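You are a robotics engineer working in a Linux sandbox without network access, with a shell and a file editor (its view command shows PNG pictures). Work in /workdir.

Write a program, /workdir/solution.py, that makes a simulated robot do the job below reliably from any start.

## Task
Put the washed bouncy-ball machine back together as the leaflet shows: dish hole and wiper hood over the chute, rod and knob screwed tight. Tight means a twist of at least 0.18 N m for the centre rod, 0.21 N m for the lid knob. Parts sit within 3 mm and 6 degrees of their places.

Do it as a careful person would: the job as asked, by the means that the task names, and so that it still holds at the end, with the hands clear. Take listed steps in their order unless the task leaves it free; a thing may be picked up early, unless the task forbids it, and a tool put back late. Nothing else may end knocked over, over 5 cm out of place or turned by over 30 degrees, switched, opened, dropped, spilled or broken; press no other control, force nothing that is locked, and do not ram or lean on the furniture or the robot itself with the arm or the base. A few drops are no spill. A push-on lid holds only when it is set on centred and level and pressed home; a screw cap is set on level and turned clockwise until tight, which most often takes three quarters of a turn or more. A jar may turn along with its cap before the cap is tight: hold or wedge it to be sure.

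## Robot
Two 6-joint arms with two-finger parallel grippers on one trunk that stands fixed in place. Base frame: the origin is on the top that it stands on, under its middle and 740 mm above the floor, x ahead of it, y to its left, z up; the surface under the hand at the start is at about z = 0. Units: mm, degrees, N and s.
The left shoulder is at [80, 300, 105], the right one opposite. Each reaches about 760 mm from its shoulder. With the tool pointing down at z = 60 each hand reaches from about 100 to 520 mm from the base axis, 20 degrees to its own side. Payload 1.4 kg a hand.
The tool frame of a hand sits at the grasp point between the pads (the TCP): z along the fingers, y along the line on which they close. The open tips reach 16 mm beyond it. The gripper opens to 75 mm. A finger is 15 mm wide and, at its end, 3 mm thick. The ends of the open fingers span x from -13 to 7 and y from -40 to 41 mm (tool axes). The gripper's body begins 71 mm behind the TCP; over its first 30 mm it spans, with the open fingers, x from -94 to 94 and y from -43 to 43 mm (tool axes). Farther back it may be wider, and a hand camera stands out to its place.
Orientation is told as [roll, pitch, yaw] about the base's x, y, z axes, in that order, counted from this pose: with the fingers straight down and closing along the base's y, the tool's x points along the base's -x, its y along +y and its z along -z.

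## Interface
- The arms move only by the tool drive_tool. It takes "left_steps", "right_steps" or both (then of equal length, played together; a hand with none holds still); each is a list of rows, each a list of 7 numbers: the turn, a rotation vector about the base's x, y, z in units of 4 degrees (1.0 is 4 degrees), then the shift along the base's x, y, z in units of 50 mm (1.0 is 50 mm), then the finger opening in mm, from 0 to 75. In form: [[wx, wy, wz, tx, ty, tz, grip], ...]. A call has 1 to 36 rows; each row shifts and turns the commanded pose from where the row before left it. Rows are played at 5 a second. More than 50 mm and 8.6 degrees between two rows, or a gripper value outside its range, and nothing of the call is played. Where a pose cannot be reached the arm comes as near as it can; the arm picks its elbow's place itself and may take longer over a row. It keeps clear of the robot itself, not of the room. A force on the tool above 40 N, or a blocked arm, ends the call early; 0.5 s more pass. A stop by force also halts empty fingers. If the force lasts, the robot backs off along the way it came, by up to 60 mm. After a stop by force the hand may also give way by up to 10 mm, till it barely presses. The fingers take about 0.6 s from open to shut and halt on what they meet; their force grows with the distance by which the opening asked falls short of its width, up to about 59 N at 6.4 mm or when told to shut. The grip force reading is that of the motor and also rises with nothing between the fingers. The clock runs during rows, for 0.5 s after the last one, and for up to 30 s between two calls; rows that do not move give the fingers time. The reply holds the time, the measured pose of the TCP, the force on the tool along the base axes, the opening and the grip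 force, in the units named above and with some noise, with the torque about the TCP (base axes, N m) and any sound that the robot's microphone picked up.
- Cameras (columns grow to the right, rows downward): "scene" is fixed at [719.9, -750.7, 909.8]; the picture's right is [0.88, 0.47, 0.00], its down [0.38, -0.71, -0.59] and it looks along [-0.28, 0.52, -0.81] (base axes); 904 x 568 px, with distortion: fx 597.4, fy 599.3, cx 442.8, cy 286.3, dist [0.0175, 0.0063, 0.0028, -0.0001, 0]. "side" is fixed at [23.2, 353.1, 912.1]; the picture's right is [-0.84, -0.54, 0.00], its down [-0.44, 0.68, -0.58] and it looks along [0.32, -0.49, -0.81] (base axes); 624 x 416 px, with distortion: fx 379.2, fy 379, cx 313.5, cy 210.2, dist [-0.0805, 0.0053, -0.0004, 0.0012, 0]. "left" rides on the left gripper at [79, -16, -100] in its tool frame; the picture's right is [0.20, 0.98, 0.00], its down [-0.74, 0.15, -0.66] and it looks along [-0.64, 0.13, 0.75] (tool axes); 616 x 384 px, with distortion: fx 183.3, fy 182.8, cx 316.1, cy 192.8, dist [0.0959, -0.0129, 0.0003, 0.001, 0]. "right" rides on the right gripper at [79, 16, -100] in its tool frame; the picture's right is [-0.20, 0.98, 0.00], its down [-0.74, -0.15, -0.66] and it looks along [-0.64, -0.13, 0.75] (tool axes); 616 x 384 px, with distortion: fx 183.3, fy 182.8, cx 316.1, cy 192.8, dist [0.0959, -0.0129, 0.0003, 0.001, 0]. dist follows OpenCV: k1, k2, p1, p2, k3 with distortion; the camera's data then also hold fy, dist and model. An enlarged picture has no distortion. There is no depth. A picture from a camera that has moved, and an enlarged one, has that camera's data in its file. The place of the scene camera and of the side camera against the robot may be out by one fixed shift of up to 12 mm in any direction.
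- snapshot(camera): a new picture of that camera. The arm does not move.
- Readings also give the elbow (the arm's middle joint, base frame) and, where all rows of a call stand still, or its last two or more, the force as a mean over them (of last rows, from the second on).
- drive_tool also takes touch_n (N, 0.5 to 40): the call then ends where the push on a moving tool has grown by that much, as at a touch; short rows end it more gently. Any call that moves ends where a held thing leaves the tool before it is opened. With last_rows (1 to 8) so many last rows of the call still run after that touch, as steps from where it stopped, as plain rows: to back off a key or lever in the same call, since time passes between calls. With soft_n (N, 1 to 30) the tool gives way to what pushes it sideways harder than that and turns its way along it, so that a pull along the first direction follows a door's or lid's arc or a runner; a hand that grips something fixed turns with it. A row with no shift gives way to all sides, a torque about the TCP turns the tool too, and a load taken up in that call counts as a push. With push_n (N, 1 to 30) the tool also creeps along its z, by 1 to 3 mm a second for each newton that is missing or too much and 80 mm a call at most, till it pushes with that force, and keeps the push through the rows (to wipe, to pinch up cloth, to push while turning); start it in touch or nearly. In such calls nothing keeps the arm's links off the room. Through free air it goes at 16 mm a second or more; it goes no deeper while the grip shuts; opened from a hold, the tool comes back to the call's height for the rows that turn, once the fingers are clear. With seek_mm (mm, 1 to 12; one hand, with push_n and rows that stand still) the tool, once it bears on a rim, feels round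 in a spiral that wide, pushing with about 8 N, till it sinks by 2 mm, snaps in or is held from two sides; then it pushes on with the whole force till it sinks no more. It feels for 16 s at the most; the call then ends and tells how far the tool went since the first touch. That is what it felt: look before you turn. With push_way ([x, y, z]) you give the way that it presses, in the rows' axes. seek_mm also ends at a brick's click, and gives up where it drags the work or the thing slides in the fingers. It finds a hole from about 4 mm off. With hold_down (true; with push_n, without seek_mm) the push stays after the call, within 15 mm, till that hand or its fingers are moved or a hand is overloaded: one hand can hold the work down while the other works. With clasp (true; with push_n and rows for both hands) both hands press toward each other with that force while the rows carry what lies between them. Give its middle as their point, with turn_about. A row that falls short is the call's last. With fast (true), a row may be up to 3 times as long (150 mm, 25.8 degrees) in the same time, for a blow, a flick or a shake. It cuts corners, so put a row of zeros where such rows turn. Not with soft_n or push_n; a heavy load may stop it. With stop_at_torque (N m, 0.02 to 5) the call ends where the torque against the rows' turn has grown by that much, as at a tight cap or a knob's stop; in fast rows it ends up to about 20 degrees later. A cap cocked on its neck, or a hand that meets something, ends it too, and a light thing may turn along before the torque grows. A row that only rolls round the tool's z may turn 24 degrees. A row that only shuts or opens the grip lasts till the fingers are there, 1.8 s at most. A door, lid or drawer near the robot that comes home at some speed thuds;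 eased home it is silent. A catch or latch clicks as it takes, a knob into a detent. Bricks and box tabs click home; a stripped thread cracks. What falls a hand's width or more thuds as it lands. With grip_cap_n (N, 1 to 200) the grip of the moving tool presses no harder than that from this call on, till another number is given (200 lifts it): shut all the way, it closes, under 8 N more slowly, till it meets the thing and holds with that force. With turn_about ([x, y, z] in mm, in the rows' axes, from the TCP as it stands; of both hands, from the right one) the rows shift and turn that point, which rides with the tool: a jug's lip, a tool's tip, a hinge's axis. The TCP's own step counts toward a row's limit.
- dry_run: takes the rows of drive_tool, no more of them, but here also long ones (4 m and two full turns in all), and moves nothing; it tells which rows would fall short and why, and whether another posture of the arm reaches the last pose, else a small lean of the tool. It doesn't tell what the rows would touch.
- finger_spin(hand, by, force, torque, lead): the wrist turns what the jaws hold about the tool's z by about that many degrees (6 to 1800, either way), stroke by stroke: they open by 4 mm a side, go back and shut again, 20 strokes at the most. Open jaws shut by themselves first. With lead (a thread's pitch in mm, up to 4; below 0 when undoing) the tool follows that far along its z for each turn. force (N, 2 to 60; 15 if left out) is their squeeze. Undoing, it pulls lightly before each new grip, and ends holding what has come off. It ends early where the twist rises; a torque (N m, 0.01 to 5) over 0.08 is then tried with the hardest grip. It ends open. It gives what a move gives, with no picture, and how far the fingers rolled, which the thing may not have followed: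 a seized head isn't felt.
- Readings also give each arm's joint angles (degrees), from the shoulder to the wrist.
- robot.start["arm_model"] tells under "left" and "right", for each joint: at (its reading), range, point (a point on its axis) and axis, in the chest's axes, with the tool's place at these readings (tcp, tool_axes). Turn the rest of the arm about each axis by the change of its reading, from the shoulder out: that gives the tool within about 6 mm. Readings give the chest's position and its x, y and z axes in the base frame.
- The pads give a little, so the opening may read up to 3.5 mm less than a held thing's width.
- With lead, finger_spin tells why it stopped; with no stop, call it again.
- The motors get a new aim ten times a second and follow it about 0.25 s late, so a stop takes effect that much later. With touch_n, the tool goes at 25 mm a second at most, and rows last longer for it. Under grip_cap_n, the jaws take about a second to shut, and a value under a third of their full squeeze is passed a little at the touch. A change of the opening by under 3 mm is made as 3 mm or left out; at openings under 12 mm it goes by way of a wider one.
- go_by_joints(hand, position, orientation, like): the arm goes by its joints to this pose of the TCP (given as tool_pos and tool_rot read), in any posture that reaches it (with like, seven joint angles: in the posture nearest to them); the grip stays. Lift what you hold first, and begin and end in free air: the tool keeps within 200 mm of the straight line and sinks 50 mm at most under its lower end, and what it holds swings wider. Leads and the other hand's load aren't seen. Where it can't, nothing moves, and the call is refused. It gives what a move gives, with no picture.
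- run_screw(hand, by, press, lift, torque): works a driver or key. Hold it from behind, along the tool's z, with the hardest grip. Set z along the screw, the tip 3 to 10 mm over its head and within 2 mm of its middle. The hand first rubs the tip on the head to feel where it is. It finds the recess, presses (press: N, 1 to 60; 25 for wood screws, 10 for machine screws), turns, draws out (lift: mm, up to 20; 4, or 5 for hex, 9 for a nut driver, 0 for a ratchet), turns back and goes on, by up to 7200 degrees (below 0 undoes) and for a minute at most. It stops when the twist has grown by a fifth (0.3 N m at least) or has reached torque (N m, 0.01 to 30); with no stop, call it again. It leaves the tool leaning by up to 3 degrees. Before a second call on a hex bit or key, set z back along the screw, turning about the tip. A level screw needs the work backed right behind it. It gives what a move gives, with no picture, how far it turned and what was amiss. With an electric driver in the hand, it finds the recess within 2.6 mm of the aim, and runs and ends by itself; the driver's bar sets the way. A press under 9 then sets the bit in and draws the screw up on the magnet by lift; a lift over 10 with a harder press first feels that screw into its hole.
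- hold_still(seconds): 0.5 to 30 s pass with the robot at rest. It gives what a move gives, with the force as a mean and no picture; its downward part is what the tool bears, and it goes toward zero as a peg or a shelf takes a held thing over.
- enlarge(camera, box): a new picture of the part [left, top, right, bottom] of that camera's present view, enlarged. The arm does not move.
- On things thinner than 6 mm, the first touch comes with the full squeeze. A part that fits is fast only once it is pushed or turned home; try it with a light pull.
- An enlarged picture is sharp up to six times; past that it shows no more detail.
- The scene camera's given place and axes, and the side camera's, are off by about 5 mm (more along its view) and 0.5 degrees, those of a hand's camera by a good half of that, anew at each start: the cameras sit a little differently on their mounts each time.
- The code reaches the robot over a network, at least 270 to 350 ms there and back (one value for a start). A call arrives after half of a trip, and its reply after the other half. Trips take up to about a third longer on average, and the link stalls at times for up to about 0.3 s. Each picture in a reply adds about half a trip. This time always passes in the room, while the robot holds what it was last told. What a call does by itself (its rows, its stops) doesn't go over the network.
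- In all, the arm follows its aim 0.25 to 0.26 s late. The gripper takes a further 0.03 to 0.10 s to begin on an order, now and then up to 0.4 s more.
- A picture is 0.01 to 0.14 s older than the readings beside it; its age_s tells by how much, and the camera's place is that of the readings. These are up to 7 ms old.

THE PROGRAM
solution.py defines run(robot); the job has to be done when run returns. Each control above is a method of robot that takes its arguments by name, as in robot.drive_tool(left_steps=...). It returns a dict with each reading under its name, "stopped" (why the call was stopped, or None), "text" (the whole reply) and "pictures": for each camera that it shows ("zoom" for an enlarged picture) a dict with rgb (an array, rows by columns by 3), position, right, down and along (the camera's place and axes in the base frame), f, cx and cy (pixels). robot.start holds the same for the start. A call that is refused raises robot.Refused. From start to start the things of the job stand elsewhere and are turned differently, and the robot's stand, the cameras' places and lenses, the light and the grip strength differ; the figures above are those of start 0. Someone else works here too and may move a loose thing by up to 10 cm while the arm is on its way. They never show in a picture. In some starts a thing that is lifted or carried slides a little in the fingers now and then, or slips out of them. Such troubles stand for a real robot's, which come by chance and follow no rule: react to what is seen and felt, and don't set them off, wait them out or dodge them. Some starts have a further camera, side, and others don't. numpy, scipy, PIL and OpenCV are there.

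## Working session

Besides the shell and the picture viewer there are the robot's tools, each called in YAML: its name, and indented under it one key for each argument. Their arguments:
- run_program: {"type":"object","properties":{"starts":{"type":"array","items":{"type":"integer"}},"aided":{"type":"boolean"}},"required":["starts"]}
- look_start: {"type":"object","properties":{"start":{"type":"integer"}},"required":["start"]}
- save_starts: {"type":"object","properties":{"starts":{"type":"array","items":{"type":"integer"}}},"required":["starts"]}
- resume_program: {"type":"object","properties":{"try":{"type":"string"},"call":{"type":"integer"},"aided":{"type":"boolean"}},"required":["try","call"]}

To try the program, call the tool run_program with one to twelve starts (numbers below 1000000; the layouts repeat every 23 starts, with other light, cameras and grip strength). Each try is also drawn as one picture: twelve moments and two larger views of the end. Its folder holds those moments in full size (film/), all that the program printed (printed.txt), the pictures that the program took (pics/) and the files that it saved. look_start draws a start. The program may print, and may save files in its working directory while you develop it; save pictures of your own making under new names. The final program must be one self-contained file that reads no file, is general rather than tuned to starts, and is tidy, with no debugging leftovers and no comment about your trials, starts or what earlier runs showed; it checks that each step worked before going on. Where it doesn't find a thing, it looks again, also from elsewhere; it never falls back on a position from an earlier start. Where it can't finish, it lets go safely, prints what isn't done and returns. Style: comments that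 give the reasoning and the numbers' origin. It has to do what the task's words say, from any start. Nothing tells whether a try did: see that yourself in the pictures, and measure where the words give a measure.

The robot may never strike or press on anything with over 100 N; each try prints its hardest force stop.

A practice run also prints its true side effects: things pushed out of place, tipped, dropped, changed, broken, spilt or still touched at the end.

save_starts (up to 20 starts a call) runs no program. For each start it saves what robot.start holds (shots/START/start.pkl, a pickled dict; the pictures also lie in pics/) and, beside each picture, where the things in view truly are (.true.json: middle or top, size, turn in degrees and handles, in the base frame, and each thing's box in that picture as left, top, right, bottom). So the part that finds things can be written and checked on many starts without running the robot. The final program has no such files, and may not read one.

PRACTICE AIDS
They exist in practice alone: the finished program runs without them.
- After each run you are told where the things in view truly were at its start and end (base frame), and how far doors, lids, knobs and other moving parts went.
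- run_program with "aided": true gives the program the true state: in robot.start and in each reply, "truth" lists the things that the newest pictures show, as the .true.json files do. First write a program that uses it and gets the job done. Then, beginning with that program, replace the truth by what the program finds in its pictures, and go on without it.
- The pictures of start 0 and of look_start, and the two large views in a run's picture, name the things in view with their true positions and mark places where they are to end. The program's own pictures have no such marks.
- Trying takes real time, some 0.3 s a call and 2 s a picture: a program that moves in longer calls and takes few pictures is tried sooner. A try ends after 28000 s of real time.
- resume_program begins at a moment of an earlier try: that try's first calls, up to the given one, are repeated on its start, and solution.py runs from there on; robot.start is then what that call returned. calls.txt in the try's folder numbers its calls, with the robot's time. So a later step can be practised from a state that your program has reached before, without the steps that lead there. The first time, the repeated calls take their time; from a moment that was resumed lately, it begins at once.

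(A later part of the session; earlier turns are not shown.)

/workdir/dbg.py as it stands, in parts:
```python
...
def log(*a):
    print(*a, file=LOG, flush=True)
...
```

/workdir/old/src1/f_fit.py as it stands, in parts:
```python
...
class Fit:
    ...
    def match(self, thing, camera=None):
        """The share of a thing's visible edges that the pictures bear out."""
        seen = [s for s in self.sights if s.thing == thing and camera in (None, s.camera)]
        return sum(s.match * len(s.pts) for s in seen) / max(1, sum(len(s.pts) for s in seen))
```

View /workdir/view/a.png

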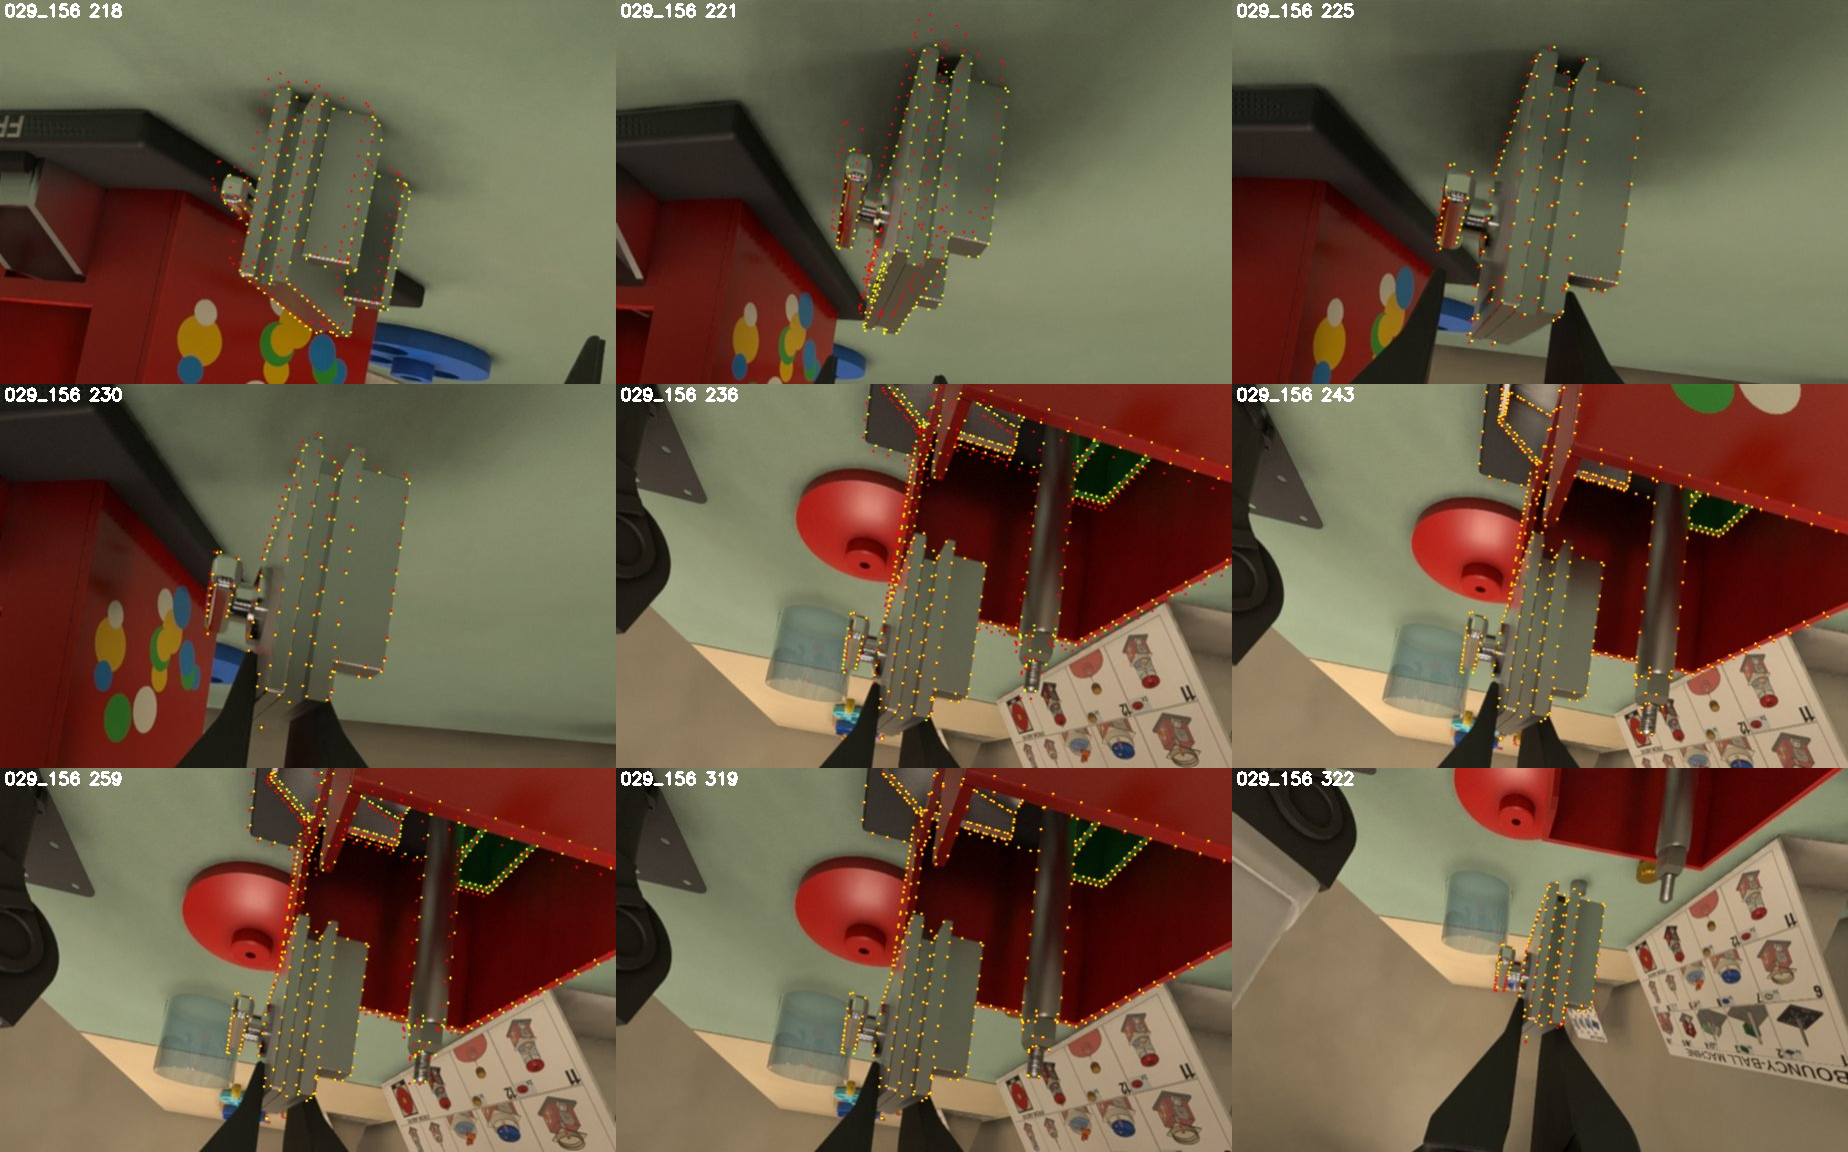

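```bash
cd /workdir; sed -n 346,503p runs/029_start156/log.txt | grep -v "see #" | cut -c1-130; cat src/i_rig.py
```

```text
  #287 t730 driv l n10  [256.7, -208.6, 194.1] F [-1.4, 3.7, -3.6] M [0.0, -0.05, 0.03] w 11.9  
  #289 t734 driv l n10  [255.6, -207.2, 177.2] F [1.5, -3.3, -1.0] M [0.04, 0.04, 0.02] w 11.9  
  #291 t739 driv l n11  [255.1, -208.6, 178.9] F [2.2, -4.2, 1.0] M [0.04, 0.0, 0.0] w 11.9  
  #293 t744 driv l n10  [253.4, -208.1, 180.1] F [1.7, -2.9, -1.4] M [0.07, 0.02, -0.04] w 11.9  
  #295 t747 driv l n3  [253.0, -208.2, 176.4] F [2.0, -2.5, -0.4] M [0.03, 0.04, 0.0] w 11.9  
  #296 t748 driv l n3  [253.9, -210.6, 176.0] F [1.7, -3.9, 0.8] M [0.06, 0.04, 0.03] w 11.9  
>> sway #296 mechanism   
  #297 t755 driv l n28  [252.7, -206.5, 174.7] F [0.0, 0.6, -1.4] M [0.0, 0.02, 0.01] w 11.9  
  #298 t758 driv l n10  [253.5, -208.4, 191.6] F [-1.1, 2.9, -3.7] M [-0.01, -0.01, 0.02] w 11.9  
  #300 t763 driv l n10  [253.5, -210.1, 177.4] F [3.0, -3.8, -0.1] M [0.02, -0.02, -0.01] w 11.9  
  #302 t768 driv l n11  [252.7, -209.5, 181.0] F [1.3, -3.2, -0.5] M [0.02, 0.02, 0.02] w 11.9  
  #304 t771 driv l n3  [251.9, -209.3, 170.9] F [2.4, -3.5, 0.2] M [0.06, 0.01, 0.04] w 11.9  
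  #305 t772 driv l n3  [252.7, -208.8, 168.9] F [0.5, -3.2, -0.6] M [0.09, 0.0, 0.02] w 11.9  
  #306 t774 driv l n3  [251.6, -208.6, 165.0] F [5.4, -9.0, 1.6] M [0.11, 0.11, 0.02] w 11.9  
  #307 t776 driv l n3  [251.5, -208.3, 160.2] F [2.1, -2.3, -0.4] M [0.04, 0.04, 0.01] w 11.9  
  #308 t777 driv l n3  [251.3, -208.6, 155.6] F [1.7, -2.6, -0.5] M [0.07, 0.06, 0.02] w 11.9  
  #309 t778 driv l n3  [251.5, -208.5, 152.6] F [1.1, -2.6, -0.8] M [0.07, 0.0, 0.02] w 11.9  
  #310 t780 driv l n3  [251.2, -208.5, 147.0] F [1.2, -2.9, -1.1] M [0.06, 0.01, 0.05] w 11.9  
  #311 t782 driv l n3  [251.1, -208.2, 142.4] F [0.9, -2.5, -1.2] M [0.1, 0.01, 0.01] w 11.9  
  #312 t783 driv l n3  [251.1, -208.4, 139.0] F [1.6, -3.6, -1.0] M [0.1, 0.04, 0.01] w 11.9  
  #313 t785 driv l n3  [250.9, -208.1, 136.2] F [1.8, -3.2, -0.3] M [0.08, 0.01, 0.04] w 11.9  
  #314 t786 driv l n3  [250.5, -208.2, 133.7] F [0.8, -1.3, -0.7] M [0.1, 0.05, 0.02] w 11.9  
  #315 t788 driv l n3  [250.6, -208.1, 131.1] F [1.6, -1.5, -1.0] M [0.13, 0.05, 0.0] w 11.9  
  #316 t789 driv l n3  [250.2, -208.2, 128.1] F [1.6, -1.5, 0.4] M [0.01, 0.03, 0.01] w 11.9  
>> sway #316 mechanism   
  #317 t796 driv l n28  [251.4, -208.7, 127.5] F [-0.7, -2.5, -1.3] M [-0.12, 0.0, 0.01] w 11.9  
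  #318 t800 driv l n19  [252.5, -208.1, 192.6] F [-1.6, 3.8, -3.6] M [-0.02, -0.05, -0.01] w 11.9  
!! TROUBLE in insert: Trouble("the mechanism doesn't go in")
>> recover #319 mechanism
  #320 t804 driv l n5  [252.1, -207.6, 201.1] F [-1.2, 1.6, -3.3] M [0.03, 0.02, -0.03] w 11.9  
  #321 t806 driv l n6  [251.9, -207.2, 239.0] F [2.1, -3.0, -0.3] M [0.09, 0.01, 0.01] w 11.9  
== state 0323 at call 323
>> next_leg #323
<< next_leg <<run_path>.Leg object at 0x7f3f4d664b50>
== LEG #323 mechanism left g 35 lean 44 low 39 w 12.1 cost 3.9 seat 0s
>> insert #323 mechanism
>> approach #323 left  foot
  #324 t812 driv l n10  [211.5, -93.9, 258.5] F [0.6, -0.2, -3.2] M [-0.01, 0.01, 0.01] w 11.9  
  #327 t818 driv l n11  [254.8, -203.5, 199.2] F [6.9, -11.5, 4.1] M [0.1, 0.05, -0.09] w 11.9  
  #329 t822 driv l n4  [253.7, -208.8, 198.5] F [-1.7, 3.4, -3.9] M [-0.01, 0.05, 0.01] w 11.9  
  #330 t825 driv l n11  [252.1, -209.8, 173.7] F [0.7, -2.5, -0.1] M [0.06, 0.06, 0.03] w 11.9  
  #332 t830 driv l n11  [253.0, -209.5, 177.7] F [2.8, -4.9, 0.4] M [0.07, 0.06, 0.0] w 11.9  
  #334 t833 driv l n3  [253.0, -210.2, 175.7] F [2.2, -2.7, 0.8] M [0.03, 0.03, -0.04] w 11.9  
  #335 t834 driv l n3  [253.2, -209.9, 175.3] F [-1.3, 1.4, -2.3] M [-0.06, 0.03, 0.03] w 11.9  
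>> sway #335 mechanism   
  #336 t841 driv l n28  [252.4, -207.6, 175.5] F [0.0, 0.7, -3.3] M [-0.02, -0.02, 0.03] w 11.9  
  #337 t844 driv l n10  [252.3, -208.6, 190.3] F [-1.2, 1.8, -3.2] M [-0.01, 0.0, -0.04] w 11.9  
  #339 t848 driv l n10  [253.8, -210.4, 178.7] F [1.2, -1.9, -0.5] M [0.05, 0.03, 0.06] w 11.9  
  #341 t853 driv l n10  [254.1, -210.4, 176.6] F [1.1, -2.9, 0.1] M [0.08, 0.01, 0.02] w 11.9  
  #343 t856 driv l n3  [253.1, -208.6, 172.8] F [0.1, -0.2, -2.1] M [0.06, 0.01, 0.01] w 11.9  
  #344 t858 driv l n3  [253.6, -208.9, 169.7] F [1.9, -3.0, 0.4] M [0.06, 0.0, 0.01] w 11.9  
  #345 t860 driv l n3  [253.9, -208.1, 165.0] F [0.5, -1.9, 0.0] M [0.12, 0.02, 0.03] w 11.9  
  #346 t861 driv l n3  [253.3, -208.5, 159.8] F [1.2, -2.5, -0.4] M [0.08, 0.05, 0.01] w 11.9  
  #347 t862 driv l n3  [252.7, -208.1, 155.3] F [1.2, -3.0, 0.6] M [0.05, 0.0, 0.06] w 11.9  
  #348 t864 driv l n3  [252.6, -208.0, 152.7] F [2.7, -5.4, -0.2] M [0.08, 0.06, 0.01] w 11.9  
  #349 t866 driv l n3  [253.2, -207.8, 149.3] F [0.7, -2.3, -0.9] M [0.06, -0.01, 0.03] w 11.9  
  #350 t867 driv l n3  [252.8, -208.0, 145.5] F [0.2, -1.9, 0.5] M [0.06, 0.07, -0.03] w 11.9  
  #351 t869 driv l n3  [252.7, -208.1, 140.5] F [1.3, -2.1, -0.4] M [0.08, 0.01, 0.03] w 11.9  
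  #352 t870 driv l n3  [252.5, -208.1, 139.2] F [1.2, -2.0, 0.0] M [0.11, 0.01, 0.02] w 11.9  
  #353 t872 driv l n3  [252.5, -208.1, 135.8] F [1.3, -2.8, -0.1] M [-0.04, -0.01, 0.01] w 11.9  
  #354 t873 driv l n3  [252.4, -207.8, 131.8] F [0.5, -1.1, -0.5] M [0.11, 0.05, 0.04] w 11.9  
  #355 t875 driv l n3  [252.1, -207.8, 129.8] F [0.9, -2.0, 0.4] M [0.1, 0.03, 0.01] w 11.9  
>> sway #355 mechanism   
  #356 t881 driv l n28  [252.5, -208.9, 130.0] F [-2.6, 3.6, -3.7] M [-0.17, 0.01, 0.05] w 11.9  
  #357 t886 driv l n19  [254.4, -208.8, 192.9] F [-0.7, 2.7, -4.3] M [-0.03, 0.04, 0.02] w 11.9  
  #359 t891 driv l n10  [254.0, -211.5, 177.2] F [1.5, -4.0, 0.1] M [0.04, -0.02, -0.03] w 11.9  
  #361 t896 driv l n11  [253.6, -211.9, 178.1] F [-3.2, 8.6, -7.3] M [-0.12, 0.0, -0.01] w 11.9  
  #363 t899 driv l n3  [254.5, -213.5, 176.8] F [2.0, -4.7, 0.1] M [-0.01, 0.03, -0.02] w 11.9  
  #364 t900 driv l n3  [253.9, -213.1, 176.1] F [0.9, 0.4, -2.1] M [-0.02, 0.0, 0.0] w 11.9  
>> sway #364 mechanism   
  #365 t907 driv l n28  [253.2, -208.8, 176.6] F [0.2, 0.8, -0.5] M [0.02, 0.05, 0.05] w 11.9  
  #366 t910 driv l n10  [253.9, -210.6, 192.4] F [-2.3, 3.3, -3.9] M [0.02, -0.02, 0.05] w 11.9  
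  #368 t914 driv l n10  [255.2, -210.5, 177.5] F [1.7, -2.9, 0.0] M [0.01, 0.02, 0.03] w 11.9  
  #370 t919 driv l n10  [255.5, -209.0, 177.5] F [1.8, -4.2, -0.6] M [0.04, 0.02, -0.01] w 11.9  
  #372 t922 driv l n3  [255.8, -209.8, 177.2] F [2.0, -4.5, 1.0] M [0.09, 0.02, 0.02] w 11.9  
  #373 t924 driv l n3  [256.8, -211.5, 176.2] F [1.0, -2.6, -0.1] M [0.0, 0.05, 0.01] w 11.9  
>> sway #373 mechanism   
  #374 t930 driv l n28  [256.6, -205.4, 174.0] F [0.8, -2.8, -0.4] M [0.16, 0.06, 0.01] w 11.9  
  #375 t932 driv l n3  [256.3, -205.4, 174.3] F [1.2, -1.1, -0.7] M [0.03, -0.01, 0.05] w 11.9  
  #376 t933 driv l n3  [256.1, -205.2, 173.8] F [1.3, -2.9, 1.7] M [0.2, 0.02, 0.03] w 11.9  
>> sway #376 mechanism   
  #377 t940 driv l n28  [256.1, -205.6, 173.9] F [0.7, -3.5, 1.6] M [0.15, 0.04, 0.01] w 11.9  
  #378 t942 driv l n10  [257.9, -208.5, 194.3] F [-1.2, 0.9, -2.5] M [-0.01, 0.0, 0.03] w 11.9  
  #380 t947 driv l n10  [256.4, -208.3, 178.7] F [0.6, -1.3, -1.5] M [0.04, 0.01, 0.0] w 11.9  
  #382 t952 driv l n10  [255.4, -209.7, 180.4] F [1.5, -2.6, -0.5] M [0.05, 0.02, 0.0] w 11.9  
  #384 t956 driv l n10  [252.8, -208.8, 177.1] F [1.8, -2.9, 0.3] M [0.06, 0.05, -0.03] w 11.9  
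  #386 t960 driv l n3  [253.0, -209.1, 177.0] F [3.4, -5.8, 1.3] M [0.11, 0.05, 0.04] w 11.9  
  #387 t961 driv l n3  [253.8, -210.5, 176.2] F [2.2, -3.4, 2.0] M [0.08, 0.02, 0.03] w 11.9  
>> sway #387 mechanism   
  #388 t968 driv l n28  [252.5, -206.4, 170.8] F [0.9, -2.3, 0.2] M [0.04, 0.02, 0.01] w 11.9  
  #389 t969 driv l n3  [252.9, -208.8, 167.6] F [0.7, -2.3, -0.7] M [0.05, -0.02, 0.03] w 11.9  
  #390 t971 driv l n3  [252.5, -208.6, 160.3] F [1.2, -3.8, -0.5] M [0.01, 0.03, -0.01] w 11.9  
  #391 t972 driv l n3  [252.4, -208.6, 156.2] F [1.5, -3.8, 0.5] M [0.07, 0.05, -0.02] w 11.9  
  #392 t974 driv l n3  [252.3, -208.3, 153.3] F [2.1, -3.9, -0.9] M [0.01, 0.0, -0.03] w 11.9  
  #393 t975 driv l n3  [251.7, -208.2, 147.6] F [1.3, -3.6, -0.2] M [0.03, 0.04, -0.04] w 11.9  
  #394 t977 driv l n3  [251.5, -208.6, 144.5] F [0.8, -3.2, -1.6] M [0.09, -0.02, 0.01] w 11.9  
  #395 t978 driv l n3  [251.8, -208.2, 140.6] F [-2.9, 7.1, -4.6] M [-0.09, -0.03, 0.01] w 11.9  
  #396 t980 driv l n3  [252.1, -208.2, 139.1] F [1.5, -3.0, 0.3] M [0.09, 0.03, 0.02] w 11.9  
  #397 t981 driv l n3  [251.6, -208.4, 136.7] F [1.3, -2.7, 1.3] M [0.08, 0.02, 0.06] w 11.9  
>> sway #397 mechanism   
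  #398 t988 driv l n28  [251.8, -209.1, 135.4] F [1.0, -1.3, -1.1] M [-0.12, -0.02, 0.01] w 11.9  
  #399 t992 driv l n18  [252.3, -207.8, 191.2] F [-0.7, 2.9, -4.1] M [0.01, 0.0, 0.04] w 11.9  
  #401 t997 driv l n10  [251.8, -209.1, 178.9] F [1.4, -0.5, -0.3] M [0.02, 0.03, 0.03] w 11.9  
  #403 t1002 driv l n10  [252.0, -209.3, 173.9] F [-1.6, 1.7, -3.1] M [0.0, 0.02, 0.01] w 11.9  
  #405 t1006 driv l n11  [253.3, -210.9, 183.7] F [3.7, -7.7, 2.0] M [0.01, 0.03, 0.03] w 11.9  
  #407 t1011 driv l n9  [251.7, -210.3, 175.2] F [2.1, -2.9, -0.5] M [0.05, 0.02, -0.02] w 11.9  
  #409 t1014 driv l n3  [251.9, -210.1, 174.2] F [1.6, -2.9, -1.2] M [0.0, 0.02, -0.02] w 11.9  
  #410 t1015 driv l n3  [251.8, -209.9, 169.7] F [0.6, -3.3, -0.4] M [0.05, 0.03, 0.0] w 11.9  
  #411 t1017 driv l n3  [251.7, -209.0, 166.8] F [2.6, -2.7, -0.9] M [0.02, 0.04, -0.03] w 11.9  
  #412 t1018 driv l n3  [251.5, -209.2, 160.9] F [1.6, -1.8, -1.0] M [0.05, 0.03, -0.02] w 11.9  
  #413 t1020 driv l n3  [252.1, -208.9, 157.4] F [-4.8, 7.7, -6.4] M [0.0, -0.01, 0.05] w 11.9  
  #414 t1021 driv l n3  [250.8, -209.2, 153.0] F [0.9, -2.8, -0.2] M [0.05, 0.05, -0.02] w 11.9  
  #415 t1023 driv l n3  [250.8, -209.0, 147.3] F [3.6, -3.9, -0.6] M [0.07, 0.04, -0.03] w 11.9  
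  #416 t1024 driv l n3  [250.5, -208.9, 144.6] F [1.7, -4.2, 0.5] M [0.1, 0.06, -0.02] w 11.9  
  #417 t1026 driv l n3  [250.6, -208.8, 143.0] F [1.8, -2.1, 0.2] M [0.13, 0.07, -0.05] w 11.9  
  #418 t1027 driv l n3  [250.4, -208.6, 140.7] F [1.4, -2.3, 0.2] M [0.1, 0.02, -0.01] w 11.9  
>> sway #418 mechanism   
  #419 t1034 driv l n28  [251.8, -209.4, 140.1] F [-0.9, 2.7, -3.7] M [-0.19, -0.02, 0.04] w 11.9  
  #420 t1038 driv l n17  [249.3, -206.2, 172.8] F [-6.4, 11.6, -12.6] M [-0.17, 0.09, -0.02] w 11.9  
!! TROUBLE in insert: Trouble('lost sight of the machine')
>> recover #421 mechanism
  #422 t1044 driv l n9  [244.7, -196.1, 217.8] F [0.5, -1.6, -5.4] M [0.08, 0.19, -0.01] w 11.9  


# ---------------------------------------------------------------- the robot

class Trouble(Exception):
    """A step did not work out."""


class Moved(Trouble):
    """A thing was found in a new place, so the plan is out of date."""


def ease(count):
    return (1 - np.cos(np.pi * np.arange(1, count + 1) / count)) / 2


class Rig:
    """The arms and cameras. All poses that go in and out are true ones, not readings."""

    def __init__(self, robot):
        self.robot, self.belief, self.rng = robot, Belief(), np.random.default_rng(0)
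        self.lenses, self.mounts = robot.start["pictures"], {side: [] for side in SIDES}
        self.aim = {side: tool_of(side, robot.start) for side in SIDES}
        self.lag = {side: np.zeros(6) for side in SIDES}
        self.held = None  # the leg under way, while its part is in the hand
        self.grip = {side: float(np.clip(robot.start[side + "_width"], 0, 75)) for side in SIDES}
        self.take(robot.start)
        for camera, picture in self.lenses.items():
            told = View(camera, picture).told
            # The spreads are the mounting errors that the task names.
            if camera in SIDES:
                self.belief.add(camera + " eye", inv(self.aim[camera]) @ told, spread(0.2, 0.2, 3.2, 3.2), camera)
            else:
                self.belief.add(camera + " eye", told, spread(0.5, 0.5, 8, 8))

    def take(self, reply):
        self.reply = reply
        for side in SIDES:
            self.belief.read(side, solve_joints(side, tool_of(side, reply))[0])
            self.belief.shapes[side] = make_fingers(round(self.width(side)))

    def width(self, side):
        return self.reply[side + "_width"]

    def wrench(self, side):
        return np.r_[self.reply[side + "_wrist_torque"], self.reply[side + "_force"]]

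    def holds(self, side):
        return self.held is not None and self.held.side == side

    def frames(self, side):
        return self.belief.linkage(side).frames(self.belief.q[side])

    def joints(self, side, T):
        q, room = self.belief.linkage(side).joints(T)
        if np.min(room) < 0:
            raise Trouble("out of the %s arm's reach" % side)
        return q

    # Rows count from the commanded pose (the aim), which the robot doesn't tell, so it is tracked here.

    def aim_for(self, side, q, press=0.0):
        """The aim under which the arm rests at q, its load borne, or pressed down by that many N."""
        if self.holds(side):
            centre = chain(side, q)[6][:3, :3] @ apply(self.belief.value[self.held.name], self.held.part.shape.middle)
            force = UP * (self.held.part.weight - press)
            q = q + give(side, q, np.r_[np.cross(centre, force) / 1000, force])
        return twisted(chain(side, q)[6], self.lag[side])

    def note_lag(self, side):
        """At rest in free air: friction leaves the arm a little off its goal, so aim off by as much."""
        miss = twist_to(self.aim_for(side, self.belief.q[side]), self.aim[side])
        self.lag[side] = self.lag[side] + miss * (0.9 if norm(miss[3:]) > 2.5 else 0.6)

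    def play(self, side, aims, **options):
        """Sends the aim through these poses, one a row. Returns why it was stopped, or None."""
        way = [self.aim[side]]
        for T in aims:
            start, d = way[-1], twist_to(way[-1], T)
            count = int(max(norm(d[:3]) / 8, norm(d[3:]) / 45)) + 1  # within the limits of a row
            way += [twisted(start, d * (k + 1) / count) for k in range(count)]
        rows = [[*map(float, twist_to(a, b) / [4, 4, 4, 50, 50, 50]), self.grip[side]] for a, b in zip(way, way[1:])]
        for i in range(0, len(rows), 36):
            try:
                self.take(self.robot.drive_tool(**{side + "_steps": rows[i:i + 36]}, **options))
            except self.robot.Refused as refusal:
                raise Trouble("a move was refused: %s" % refusal) from None
            self.aim[side] = way[min(i + 36, len(rows))]
            stopped = self.reply["stopped"] or ("out of reach" if "out of reach" in self.reply["text"] else None)
            if stopped:
                # The aim is then left about where the tool got to.
                self.aim[side] = self.aim_for(side, self.belief.q[side])
                return stopped
        return None

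    def move(self, side, stretches, free=True, press=0.0, **options):
        """Goes through lists of joint angles, halting after each so that the lagging arm cuts no corner."""
        off, aims = twist_to(self.aim_for(side, self.belief.q[side], press), self.aim[side]), []
        for qs in stretches:
            aims += [twisted(self.aim_for(side, q, press), off * (1 - t)) for q, t in zip(qs, ease(len(qs)))]
            aims, off = aims + aims[-1:], np.zeros(6)
        stopped = self.play(side, aims, **options)
        if free and not stopped:
            self.note_lag(side)
        return stopped

    def glide(self, side, *goals, pace=8.0, **options):
        """Straight lines through these poses, at about pace mm a row, easing in and out."""
        stretches = []
        for start, T in zip((self.belief.pose(side), *goals), goals):
            d = twist_to(start, T)
            shares = ease(int(max(norm(d[3:]) / pace, norm(d[:3]) / 4)) + 3)
            stretches.append(self.joints(side, np.array([twisted(start, d * t) for t in shares])))
        stopped = self.move(side, stretches, **options)
        if stopped:
            raise Trouble("the %s hand was stopped: %s" % (side, stopped))

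    def follow(self, side, corners):
        """Straight lines in joint angles; slower with a load."""
        stretches = []
        for a, b in zip(corners, corners[1:]):
            fine = chain(side, np.linspace(a, b, 20))[6]
            rates = np.array([twist_to(A, B) for A, B in zip(fine, fine[1:])]) * 19
            rows = max(np.linalg.norm(rates[:, 3:], axis=1).max() / 28, np.linalg.norm(rates[:, :3], axis=1).max() / 4.8)
            stretches.append(a + np.outer(ease(int(rows * (1.4 if self.holds(side) else 1)) + 3), b - a))
        return self.move(side, stretches)

    def set_grip(self, side, opening, **options):
        self.grip[side] = float(opening)
        self.play(side, [self.aim[side]] * 3, **options)

    def photo(self, camera, X=None):
        """An enlarged picture that holds the points X, or the whole view."""
        lens, belief = self.lenses[camera], self.belief
        size = np.array(lens["rgb"].shape[1::-1], float)
        low, high = np.zeros(2), size
        if X is not None:
            x = apply(inv(belief.pose(camera + " eye")), X)
            x = np.clip(x[:, :2] / np.maximum(x[:, 2:], 10), -1.5, 1.5)
            k1, k2 = lens.get("dist", (0, 0))[:2]
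            r2 = (x * x).sum(1, keepdims=True)
            uv = np.clip(x * (1 + k1 * r2 + k2 * r2 ** 2) * lens["f"] + [lens["cx"], lens["cy"]], 0, size)
            half = np.clip(((uv.max(0) - uv.min(0) + 8) / size).max(), 1 / 6, 1) * size / 2
            middle = np.clip((uv.max(0) + uv.min(0)) / 2, half, size - half)
            low, high = middle - half, middle + half
        reply = self.robot.enlarge(camera=camera, box=[int(round(v)) for v in (*low, *high)])
        view = View(camera + " eye", reply["pictures"]["zoom"])
        if camera in SIDES:
            # The arm creeps on a little after its last reading, which the picture's pose tells.
            self.mounts[camera].append(inv(tool_of(camera, self.reply)) @ view.told)
            belief.read(camera, solve_joints(camera, view.told @ inv(np.mean(self.mounts[camera], 0)))[0])
        return self.masked(view)

    def masked(self, view):
        """Tells a view where it was taken from and what the robot hides in it."""
        view.T, balls = self.belief.pose(view.camera), [TRUNK + [0, 0, 0, 4]]
        for side in SIDES:
            frames = self.frames(side)
            hand = carried(frames[6], hand_balls(side, 75)[2 * len(FINGER):])
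            balls += [carried(frames[k], b) for k, b in LINK_BALLS.items()]
            balls.append(hand[np.linalg.norm(hand[:, :3] - view.T[:3, 3], axis=1) > hand[:, 3] + 65])  # not the camera's bracket
        view.arms = np.vstack(balls)
        return view
```

```bash
cd /workdir; cat > ins2.py <<'EOF'
import glob,re,sys,collections
rows=collections.defaultdict(list)
for f in sorted(sum((glob.glob('runs/%s_start*/log.txt'%r) for r in sys.argv[1:]),[])):
    cur=None; leg=''
    for l in open(f):
        if l.startswith('== LEG'): leg=l.split()
        m=re.match(r'>> insert #(\d+) (\w+)',l)
        if m: cur=[m[2],int(m[1]),0,int(m[1])]
        elif cur:
            if l.startswith('>> sway'): cur[2]+=1
            m=re.match(r'>> release #(\d+)',l)
            if m or l.startswith('!! TROUBLE'):
                if 'Moved' not in l: rows[cur[0]].append('%s:%d%s'%(f.split('start')[1].split('/')[0],cur[2],'' if m else 'X')+('(%s%s)'%(leg[4][0],leg[8]) if cur[2]>2 else ''))
                cur=None
for k,v in rows.items():
    print(k,len(v),'easy',sum(x.endswith(':1') for x in v),[x for x in v if not x.endswith(':1')])
EOF
python3 ins2.py 025 026 027 029
```

```text
cup 58 easy 42 ['113:5X(r0)', '95:5X(r44)', '95:4X(r44)', '95:4X(r44)', '95:4X(r44)', '95:5X(r44)', '95:4X(r44)', '95:2', '117:0X', '117:3(l-30)', '118:2', '126:2', '134:2', '135:2', '152:0X', '152:0X']
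chute 55 easy 23 ['103:2', '104:4X(r0)', '104:2X', '104:2', '106:2', '111:3(r20)', '92:2', '93:2', '94:3(l52)', '95:2', '117:3(l36)', '124:0X', '124:3(r44)', '126:4X(r36)', '126:2', '127:2', '128:2', '130:3(r-10)', '131:3(r0)', '134:2', '136:3(r28)', '137:6(l36)', '138:6(r36)', '154:1X', '154:5X(r0)', '154:0X', '154:3X(r0)', '156:2', '157:3(r36)', '158:3(r20)', '159:6(r28)', '160:2']
body 49 easy 39 ['92:2', '93:0X', '120:2', '123:2', '127:0X', '127:2', '130:2', '157:4(l60)', '161:10X(r52)', '161:13(r52)']
mechanism 44 easy 22 ['104:3(r28)', '111:2', '113:3(r20)', '92:2', '115:3(r20)', '116:2', '118:2', '119:3(r20)', '120:4(r28)', '124:2', '125:2', '126:2', '130:2', '133:2', '134:2', '136:2', '138:2', '156:7X(l44)', '156:8X(l44)', '158:2', '159:2', '161:2']
dish 45 easy 39 ['113:2', '126:2', '137:7X(l28)', '137:7X(l28)', '137:7X(l28)', '161:2']
wheel 42 easy 41 ['151:0X']
wiper 40 easy 39 ['131:2']
rod 40 easy 39 ['118:2']
globe 41 easy 36 ['114:2', '118:2', '131:0X', '138:4(r52)', '157:4(r52)']
lid 40 easy 32 ['106:2', '113:2', '119:2', '124:3(l52)', '129:2', '133:2', '137:2', '158:3(r52)']
knob 49 easy 33 ['114:5X(l52)', '114:6X(l52)', '114:5X(l52)', '114:4X(l52)', '114:6X(l52)', '114:5X(l52)', '114:4X(l52)', '114:4X(l52)', '114:4X(l52)', '114:0X', '92:2', '116:2', '118:2', '120:2', '124:2', '153:0X']
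```

```bash
cd /workdir; cat > ins3.py <<'EOF'
import re,sys
run,name=sys.argv[1:3]; on=False; out=''
for l in open('runs/%s/log.txt'%run.replace('_','_start')):
    if l.startswith('>> insert') and name in l: on=True; out+='\nINSERT '
    if not on: continue
    m=re.match(r'\s+#(\d+) t\d+ driv \w n(\d+)\s+\[(.*?)\] F \[(.*?)\] M \[(.*?)\]',l)
    if m:
        p=eval(m[3]);F=eval(m[4]); n=int(m[2])
        out+=('%.0f '%p[2] if n==3 else ' S%.0f '%p[2] if n==28 else '\n #%s [%.1f %.1f %.1f] '%(m[1],*p))
    if l.startswith(' see'): out+=' {%s} '%' '.join(re.findall(r'(\w+!* [\d.]+)/',l)[:2])
    if l.startswith('>> release') or l.startswith('!! '): on=False; out+='\n'+l[:80]
print(out)
EOF
python3 ins3.py 029_161 body; python3 ins3.py 029_154 chute; grep -E "== LEG|!! TR" runs/029_start161/log.txt | head -12;  grep -E "== LEG|!! TR" runs/029_start154/log.txt | head -16
```

```text
INSERT 
 #195 [186.5 -60.9 291.1] 
 #196 [299.0 -236.5 275.5]  {foot 0.79 cup 0.74}  {} 
 #199 [337.9 -225.7 270.4]  {body 0.96} 
 #201 [339.2 -225.8 271.2] 
 #202 [338.9 -224.4 146.2]  {body 0.95} 141 136 132 128 124  {body 0.95 foot 0.71} 120 117 112 108 106  S106  {body 0.95 foot 0.83} 
 #217 [340.8 -214.1 152.3]  {body 0.95} 
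 #219 [341.1 -214.0 144.9]  {body 0.95} 
 #221 [340.5 -213.7 146.4]  {body 0.95} 142 138 138  S130 125 121  {body 0.95 foot 0.57} 118 118  S118 
 #233 [338.9 -219.3 148.9]  {body 0.96} 
 #235 [339.0 -220.6 143.7]  {body 0.95} 140 136 132 128 124  {body 0.95 foot 0.69} 121 117 113 108 106  S105  {body 0.95 foot 0.80} 
 #250 [338.3 -220.0 151.1]  {body 0.95} 
 #252 [339.9 -217.8 146.8]  {body 0.95} 
 #254 [340.4 -218.3 146.8]  {body 0.95} 141 139 138  S131 125 121  {body 0.96 foot 0.75} 117 113 108 106  S105  {body 0.96 foot 0.82} 
 #269 [340.7 -216.2 153.6]  {body 0.95} 
 #271 [339.9 -213.9 146.1]  {body 0.95} 141 140 138  S129 122 120  {body 0.96 foot 0.73} 118 118  S117 
 #283 [339.5 -218.5 150.0]  {body 0.95} 
 #285 [337.4 -218.6 144.2]  {body 0.96} 140 139 138  S131 128 123  {body 0.96 foot 0.73} 119 116 114 110 106  S106  {body 0.95 foot 0.76} 
 #301 [338.5 -217.9 150.6]  {body 0.96} 
!! TROUBLE in insert: Trouble("the body doesn't go in")

INSERT 
 #306 [300.7 -237.9 272.3]  {foot 0.79 cup 0.79}  {} 
 #309 [333.8 -224.3 272.5]  {body 0.93} 
 #311 [337.7 -224.2 273.8] 
 #312 [339.4 -222.2 146.3]  {body 0.96} 
 #314 [338.3 -223.2 143.3]  {body 0.96} 140 136 131 128 124  {body 0.95 foot 0.76} 120 116 112 108 106  S105  {body 0.95 foot 0.78} 
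 #329 [339.8 -218.6 151.4]  {body 0.95} 
 #331 [339.8 -218.9 145.6]  {body 0.95} 
 #333 [339.1 -215.1 144.1]  {body 0.95} 142 139 138  S131 125 121  {body 0.95 foot 0.73} 118 118 113 106  S106  {body 0.95 foot 0.78} 
 #348 [340.0 -215.5 151.9]  {body 0.95} 
 #350 [339.5 -216.7 146.3]  {body 0.95} 141 138 138  S132 126 123  {body 0.95 foot 0.76} 120 117 112 108 106  S105  {body 0.95 foot 0.77} 
 #366 [339.0 -218.8 152.0]  {body 0.95} 
 #368 [341.3 -219.3 147.2]  {body 0.95} 
 #370 [342.0 -218.0 146.6]  {body 0.95} 
 #372 [340.6 -219.0 143.8]  {body 0.95} 142 139 138  S132 126 123  {body 0.95 foot 0.78} 117 114 112 107 106  S105  {body 0.95 foot 0.75} 
 #388 [340.7 -218.7 150.3]  {body 0.95} 
 #390 [339.9 -216.9 145.0]  {body 0.95} 
 #392 [340.6 -216.9 145.8]  {body 0.95} 142 139 138  S131 124 121  {body 0.95 foot 0.80} 118 117  S113 109 107 106  S105  {body 0.94 foot 0.80} 
 #409 [339.7 -214.9 151.7]  {body 0.94} 
 #411 [339.1 -214.1 145.4]  {body 0.94} 
 #413 [338.8 -214.0 147.0]  {body 0.95} 140 139 137  S129 122 119  {body 0.86 foot 0.62} 118 117  S113 109 107 106  S105  {body 0.76 foot 0.77} 
>> release #429 body


INSERT 
 #128 [346.5 -338.7 86.0] 
 #129 [412.9 -328.6 231.2] 
 #130 [300.9 -111.7 236.3]  {foot 0.71 cup 0.67}  {} 
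 #133 [389.2 -35.7 77.5]  {chut 0.74 foot 0.78} 
 #135 [385.4 -33.3 70.9] 
 #136 [387.0 -32.8 62.5]  {chut 0.71 foot 0.78} 
 #138 [387.5 -34.3 57.4]  {chut 0.79 foot 0.81} 
 #140 [387.8 -34.8 55.7]  {chut 0.73 foot 0.82} 56 55 55  S55 
 #146 [389.0 -35.1 68.1]  {chut 0.75 foot 0.81} 
 #148 [383.9 -36.9 68.6]  {chut 0.63 foot 0.77} 
 #150 [384.0 -35.2 66.6]  {chut 0.74 foot 0.78} 
 #152 [380.4 -34.9 65.8]  {chut 0.67 foot 0.75} 
 #154 [379.5 -34.5 66.1]  {chut 0.70 foot 0.76} 
 #156 [379.4 -32.3 60.8]  {chut 0.73 foot 0.78} 
 #158 [378.1 -32.8 64.6]  {chut 0.78 foot 0.73} 
 #160 [380.5 -32.9 60.7] 
!! TROUBLE in insert: Trouble("the right hand can't be lined up")

INSERT 
 #165 [352.8 -41.7 249.6] 
 #166 [292.5 -111.4 223.7]  {foot 0.73 cup 0.63}  {} 
 #169 [382.8 -38.2 83.7]  {chut 0.66 foot 0.76} 
 #171 [382.7 -35.3 82.6] 
 #172 [382.2 -33.7 64.8]  {chut 0.80 foot 0.77} 
 #174 [382.1 -33.6 65.1]  {chut 0.85 foot 0.78} 
 #176 [382.2 -33.5 65.1]  {chut 0.76 foot 0.79} 
 #178 [382.2 -34.5 62.5]  {chut 0.74 foot 0.78} 62 62  S62 
 #183 [382.0 -34.8 68.4]  {chut 0.82 foot 0.79} 
 #185 [381.8 -34.5 63.3]  {chut 0.83 foot 0.79} 
 #187 [382.0 -34.6 63.0]  {chut 0.79 foot 0.79} 
 #189 [381.4 -35.0 64.3]  {chut 0.80 foot 0.81} 63 63  S63 
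 #194 [381.3 -35.4 69.4]  {chut 0.77 foot 0.79} 
 #196 [381.0 -34.4 65.6]  {chut 0.73 foot 0.79} 
 #198 [380.8 -34.4 67.1]  {chut 0.70 foot 0.81} 
 #200 [380.8 -34.3 63.8]  {chut 0.74 foot 0.81} 
 #202 [380.9 -34.0 63.2]  {chut 0.71 foot 0.84} 63 63  S63 
 #207 [380.3 -34.3 69.1]  {chut 0.76 foot 0.81} 
 #209 [380.3 -34.2 63.4]  {chut 0.79 foot 0.75} 
 #211 [379.8 -34.4 63.9]  {chut 0.83 foot 0.77} 
 #213 [379.8 -34.5 64.5]  {chut 0.81 foot 0.80} 
 #215 [379.5 -34.4 63.6]  {chut 0.82 foot 0.80} 
 #217 [379.2 -34.4 65.8]  {chut 0.80 foot 0.80} 63 63  S63 
 #222 [379.6 -34.9 65.2]  {chut 0.76 foot 0.79} 
 #224 [379.3 -35.6 63.8]  {chut 0.76 foot 0.77} 
 #226 [379.3 -35.6 63.8]  {chut 0.75 foot 0.77} 
 #228 [379.2 -35.9 63.9]  {chut 0.72 foot 0.78} 
 #230 [379.1 -36.3 63.9]  {chut 0.69 foot 0.77} 64 63  S63 
 #235 [379.1 -36.3 65.3]  {chut 0.59 foot 0.78} 
 #237 [378.7 -35.8 65.3]  {chut 0.62 foot 0.80} 
 #239 [377.6 -36.7 65.4]  {chut 0.79 foot 0.79} 
 #241 [377.2 -36.7 65.9]  {chut 0.79 foot 0.80} 
 #243 [376.6 -35.5 67.4]  {chut 0.69 foot 0.79} 
 #245 [376.1 -35.1 69.4]  {chut 0.70 foot 0.74} 
 #247 [375.5 -34.4 70.2]  {chut 0.76 foot 0.77} 
 #249 [374.9 -33.8 70.4] 
!! TROUBLE in insert: Trouble("the right hand can't be lined up")

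INSERT 
 #254 [312.9 -51.4 256.4] 
 #255 [245.7 -141.9 236.8]  {foot 0.75 cup 0.75}  {} 
 #258 [370.6 -60.0 99.2]  {chut!! 0.30 foot 0.69} 
!! TROUBLE in insert: Trouble('lost sight of the chute')

INSERT 
 #264 [370.7 -40.9 254.5] 
 #265 [255.6 -138.2 229.8]  {foot 0.75 cup 0.77}  {} 
 #268 [380.8 -36.4 89.3]  {chut 0.54 foot 0.74} 
 #270 [377.5 -34.6 88.1] 
 #271 [377.3 -34.7 73.3]  {chut 0.61 foot 0.78} 
 #273 [378.0 -35.4 72.3]  {chut 0.63 foot 0.76} 
 #275 [381.5 -35.0 64.0]  {chut 0.75 foot 0.80} 
 #277 [382.0 -37.2 63.9]  {chut 0.68 foot 0.79} 
 #279 [381.7 -36.9 63.8]  {chut 0.68 foot 0.79} 64 64  S63 
 #284 [381.1 -35.7 68.5]  {chut 0.60 foot 0.82} 
 #286 [380.6 -35.1 64.3]  {chut 0.75 foot 0.77} 
 #288 [380.3 -34.6 65.4]  {chut 0.84 foot 0.78} 
 #290 [380.0 -34.6 64.0]  {chut 0.81 foot 0.78} 64 64  S64 
 #295 [379.6 -35.0 70.1]  {chut 0.82 foot 0.79} 
 #297 [380.0 -33.9 64.0]  {chut 0.74 foot 0.81} 
 #299 [379.7 -33.8 64.2]  {chut 0.80 foot 0.80} 
 #301 [379.3 -33.2 64.4]  {chut 0.76 foot 0.79} 64 64  S64 
 #306 [378.5 -33.2 67.5]  {chut 0.70 foot 0.77} 
 #308 [378.9 -33.2 64.3]  {chut 0.76 foot 0.75} 
 #310 [378.7 -34.4 64.3]  {chut 0.82 foot 0.76} 
 #312 [378.9 -34.5 63.6]  {chut 0.84 foot 0.76} 
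 #314 [378.6 -34.9 63.6]  {chut 0.84 foot 0.76} 
 #316 [378.5 -35.0 63.7]  {chut 0.78 foot 0.78} 
 #318 [378.3 -34.8 64.1]  {chut 0.80 foot 0.79} 
 #320 [377.8 -35.2 64.5] 
!! TROUBLE in insert: Trouble("the right hand can't be lined up")

INSERT 
 #325 [355.8 -52.6 263.2] 
 #326 [298.2 -109.7 227.3]  {foot 0.71 cup 0.75}  {} 
 #329 [390.1 -34.7 86.4]  {chut 0.37 foot 0.79} 
 #331 [385.1 -34.4 81.0] 
 #332 [387.2 -33.8 65.8]  {chut 0.66 foot 0.81} 
 #334 [387.7 -33.6 59.0]  {chut 0.75 foot 0.80} 
 #336 [392.4 -34.6 54.4]  {chut 0.72 foot 0.79} 
 #338 [391.0 -36.8 58.1]  {chut 0.71 foot 0.79} 
 #340 [389.6 -36.8 57.8]  {chut 0.76 foot 0.73} 56 53 48 48  S47  {chut 0.74 foot 0.67} 
>> release #347 chute

== LEG #79 cup right g 186 lean -10 low 22 w 27.8 cost 4.1 seat 9s
== LEG #115 chute right g 53 lean 36 low 21 w 38 cost 1.8 seat 0s
== LEG #150 body left g 22 lean 28 low 76 w 3.4 cost 6.5 [132. -84. -60.] 1s
== LEG #180 body right g 52 lean 52 low 76 w 3.4 cost 1.6 seat 0s
!! TROUBLE in insert: Trouble("the body doesn't go in")
== LEG #305 body right g 52 lean 52 low 76 w 3.4 cost 3.6 seat 0s
== LEG #434 mechanism right g 42 lean 10 low 39 w 12.1 cost 4.0 seat 1s
== LEG #483 dish left g 0 lean 0 low 13 w 9.1 cost 5.5 [156.  12.   0.] 2s
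== LEG #507 dish right g 52 lean 28 low 13 w 9.1 cost 1.3 seat 0s
== LEG #560 wheel right g 49 lean 36 low 14 w 28 cost 1.0 seat 0s
== LEG #605 wiper right g 50 lean 44 low 15 w 26 cost 3.2 seat 0s
== LEG #643 rod right g 11 lean 44 low 25 w 8 cost 1.8 seat 0s
== LEG #40 cup left g 32 lean -20 low 24 w 56 cost 1.1 seat 8s
== LEG #82 chute right g 9 lean 44 low 12 w 38 cost 10.4 [ 420. -336.    0.] 1s
== LEG #114 chute right g 64 lean 0 low 17 w 38 cost 5.1 seat 1s
!! TROUBLE in insert: Trouble("the right hand can't be lined up")
== LEG #164 chute right g 64 lean 0 low 17 w 38 cost 6.8 seat 1s
!! TROUBLE in insert: Trouble("the right hand can't be lined up")
== LEG #253 chute right g 64 lean 0 low 17 w 38 cost 8.8 seat 1s
!! TROUBLE in insert: Trouble('lost sight of the chute')
== LEG #263 chute right g 64 lean 0 low 17 w 38 cost 10.7 seat 1s
!! TROUBLE in insert: Trouble("the right hand can't be lined up")
== LEG #324 chute right g 64 lean 0 low 17 w 38 cost 12.7 seat 1s
!! TROUBLE in release: Trouble("out of the right arm's reach")
== LEG #351 body left g 51 lean 44 low 76 w 3.4 cost 1.3 seat 0s
== LEG #392 mechanism left g 45 lean 36 low 39 w 12.1 cost 1.0 seat 0s
== LEG #439 dish right g 31 lean 28 low 13 w 9.1 cost 1.2 seat 0s
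== LEG #490 wheel right g 17 lean 0 low 14 w 28 cost 4.9 [ 228. -252.    0.] 2s
```

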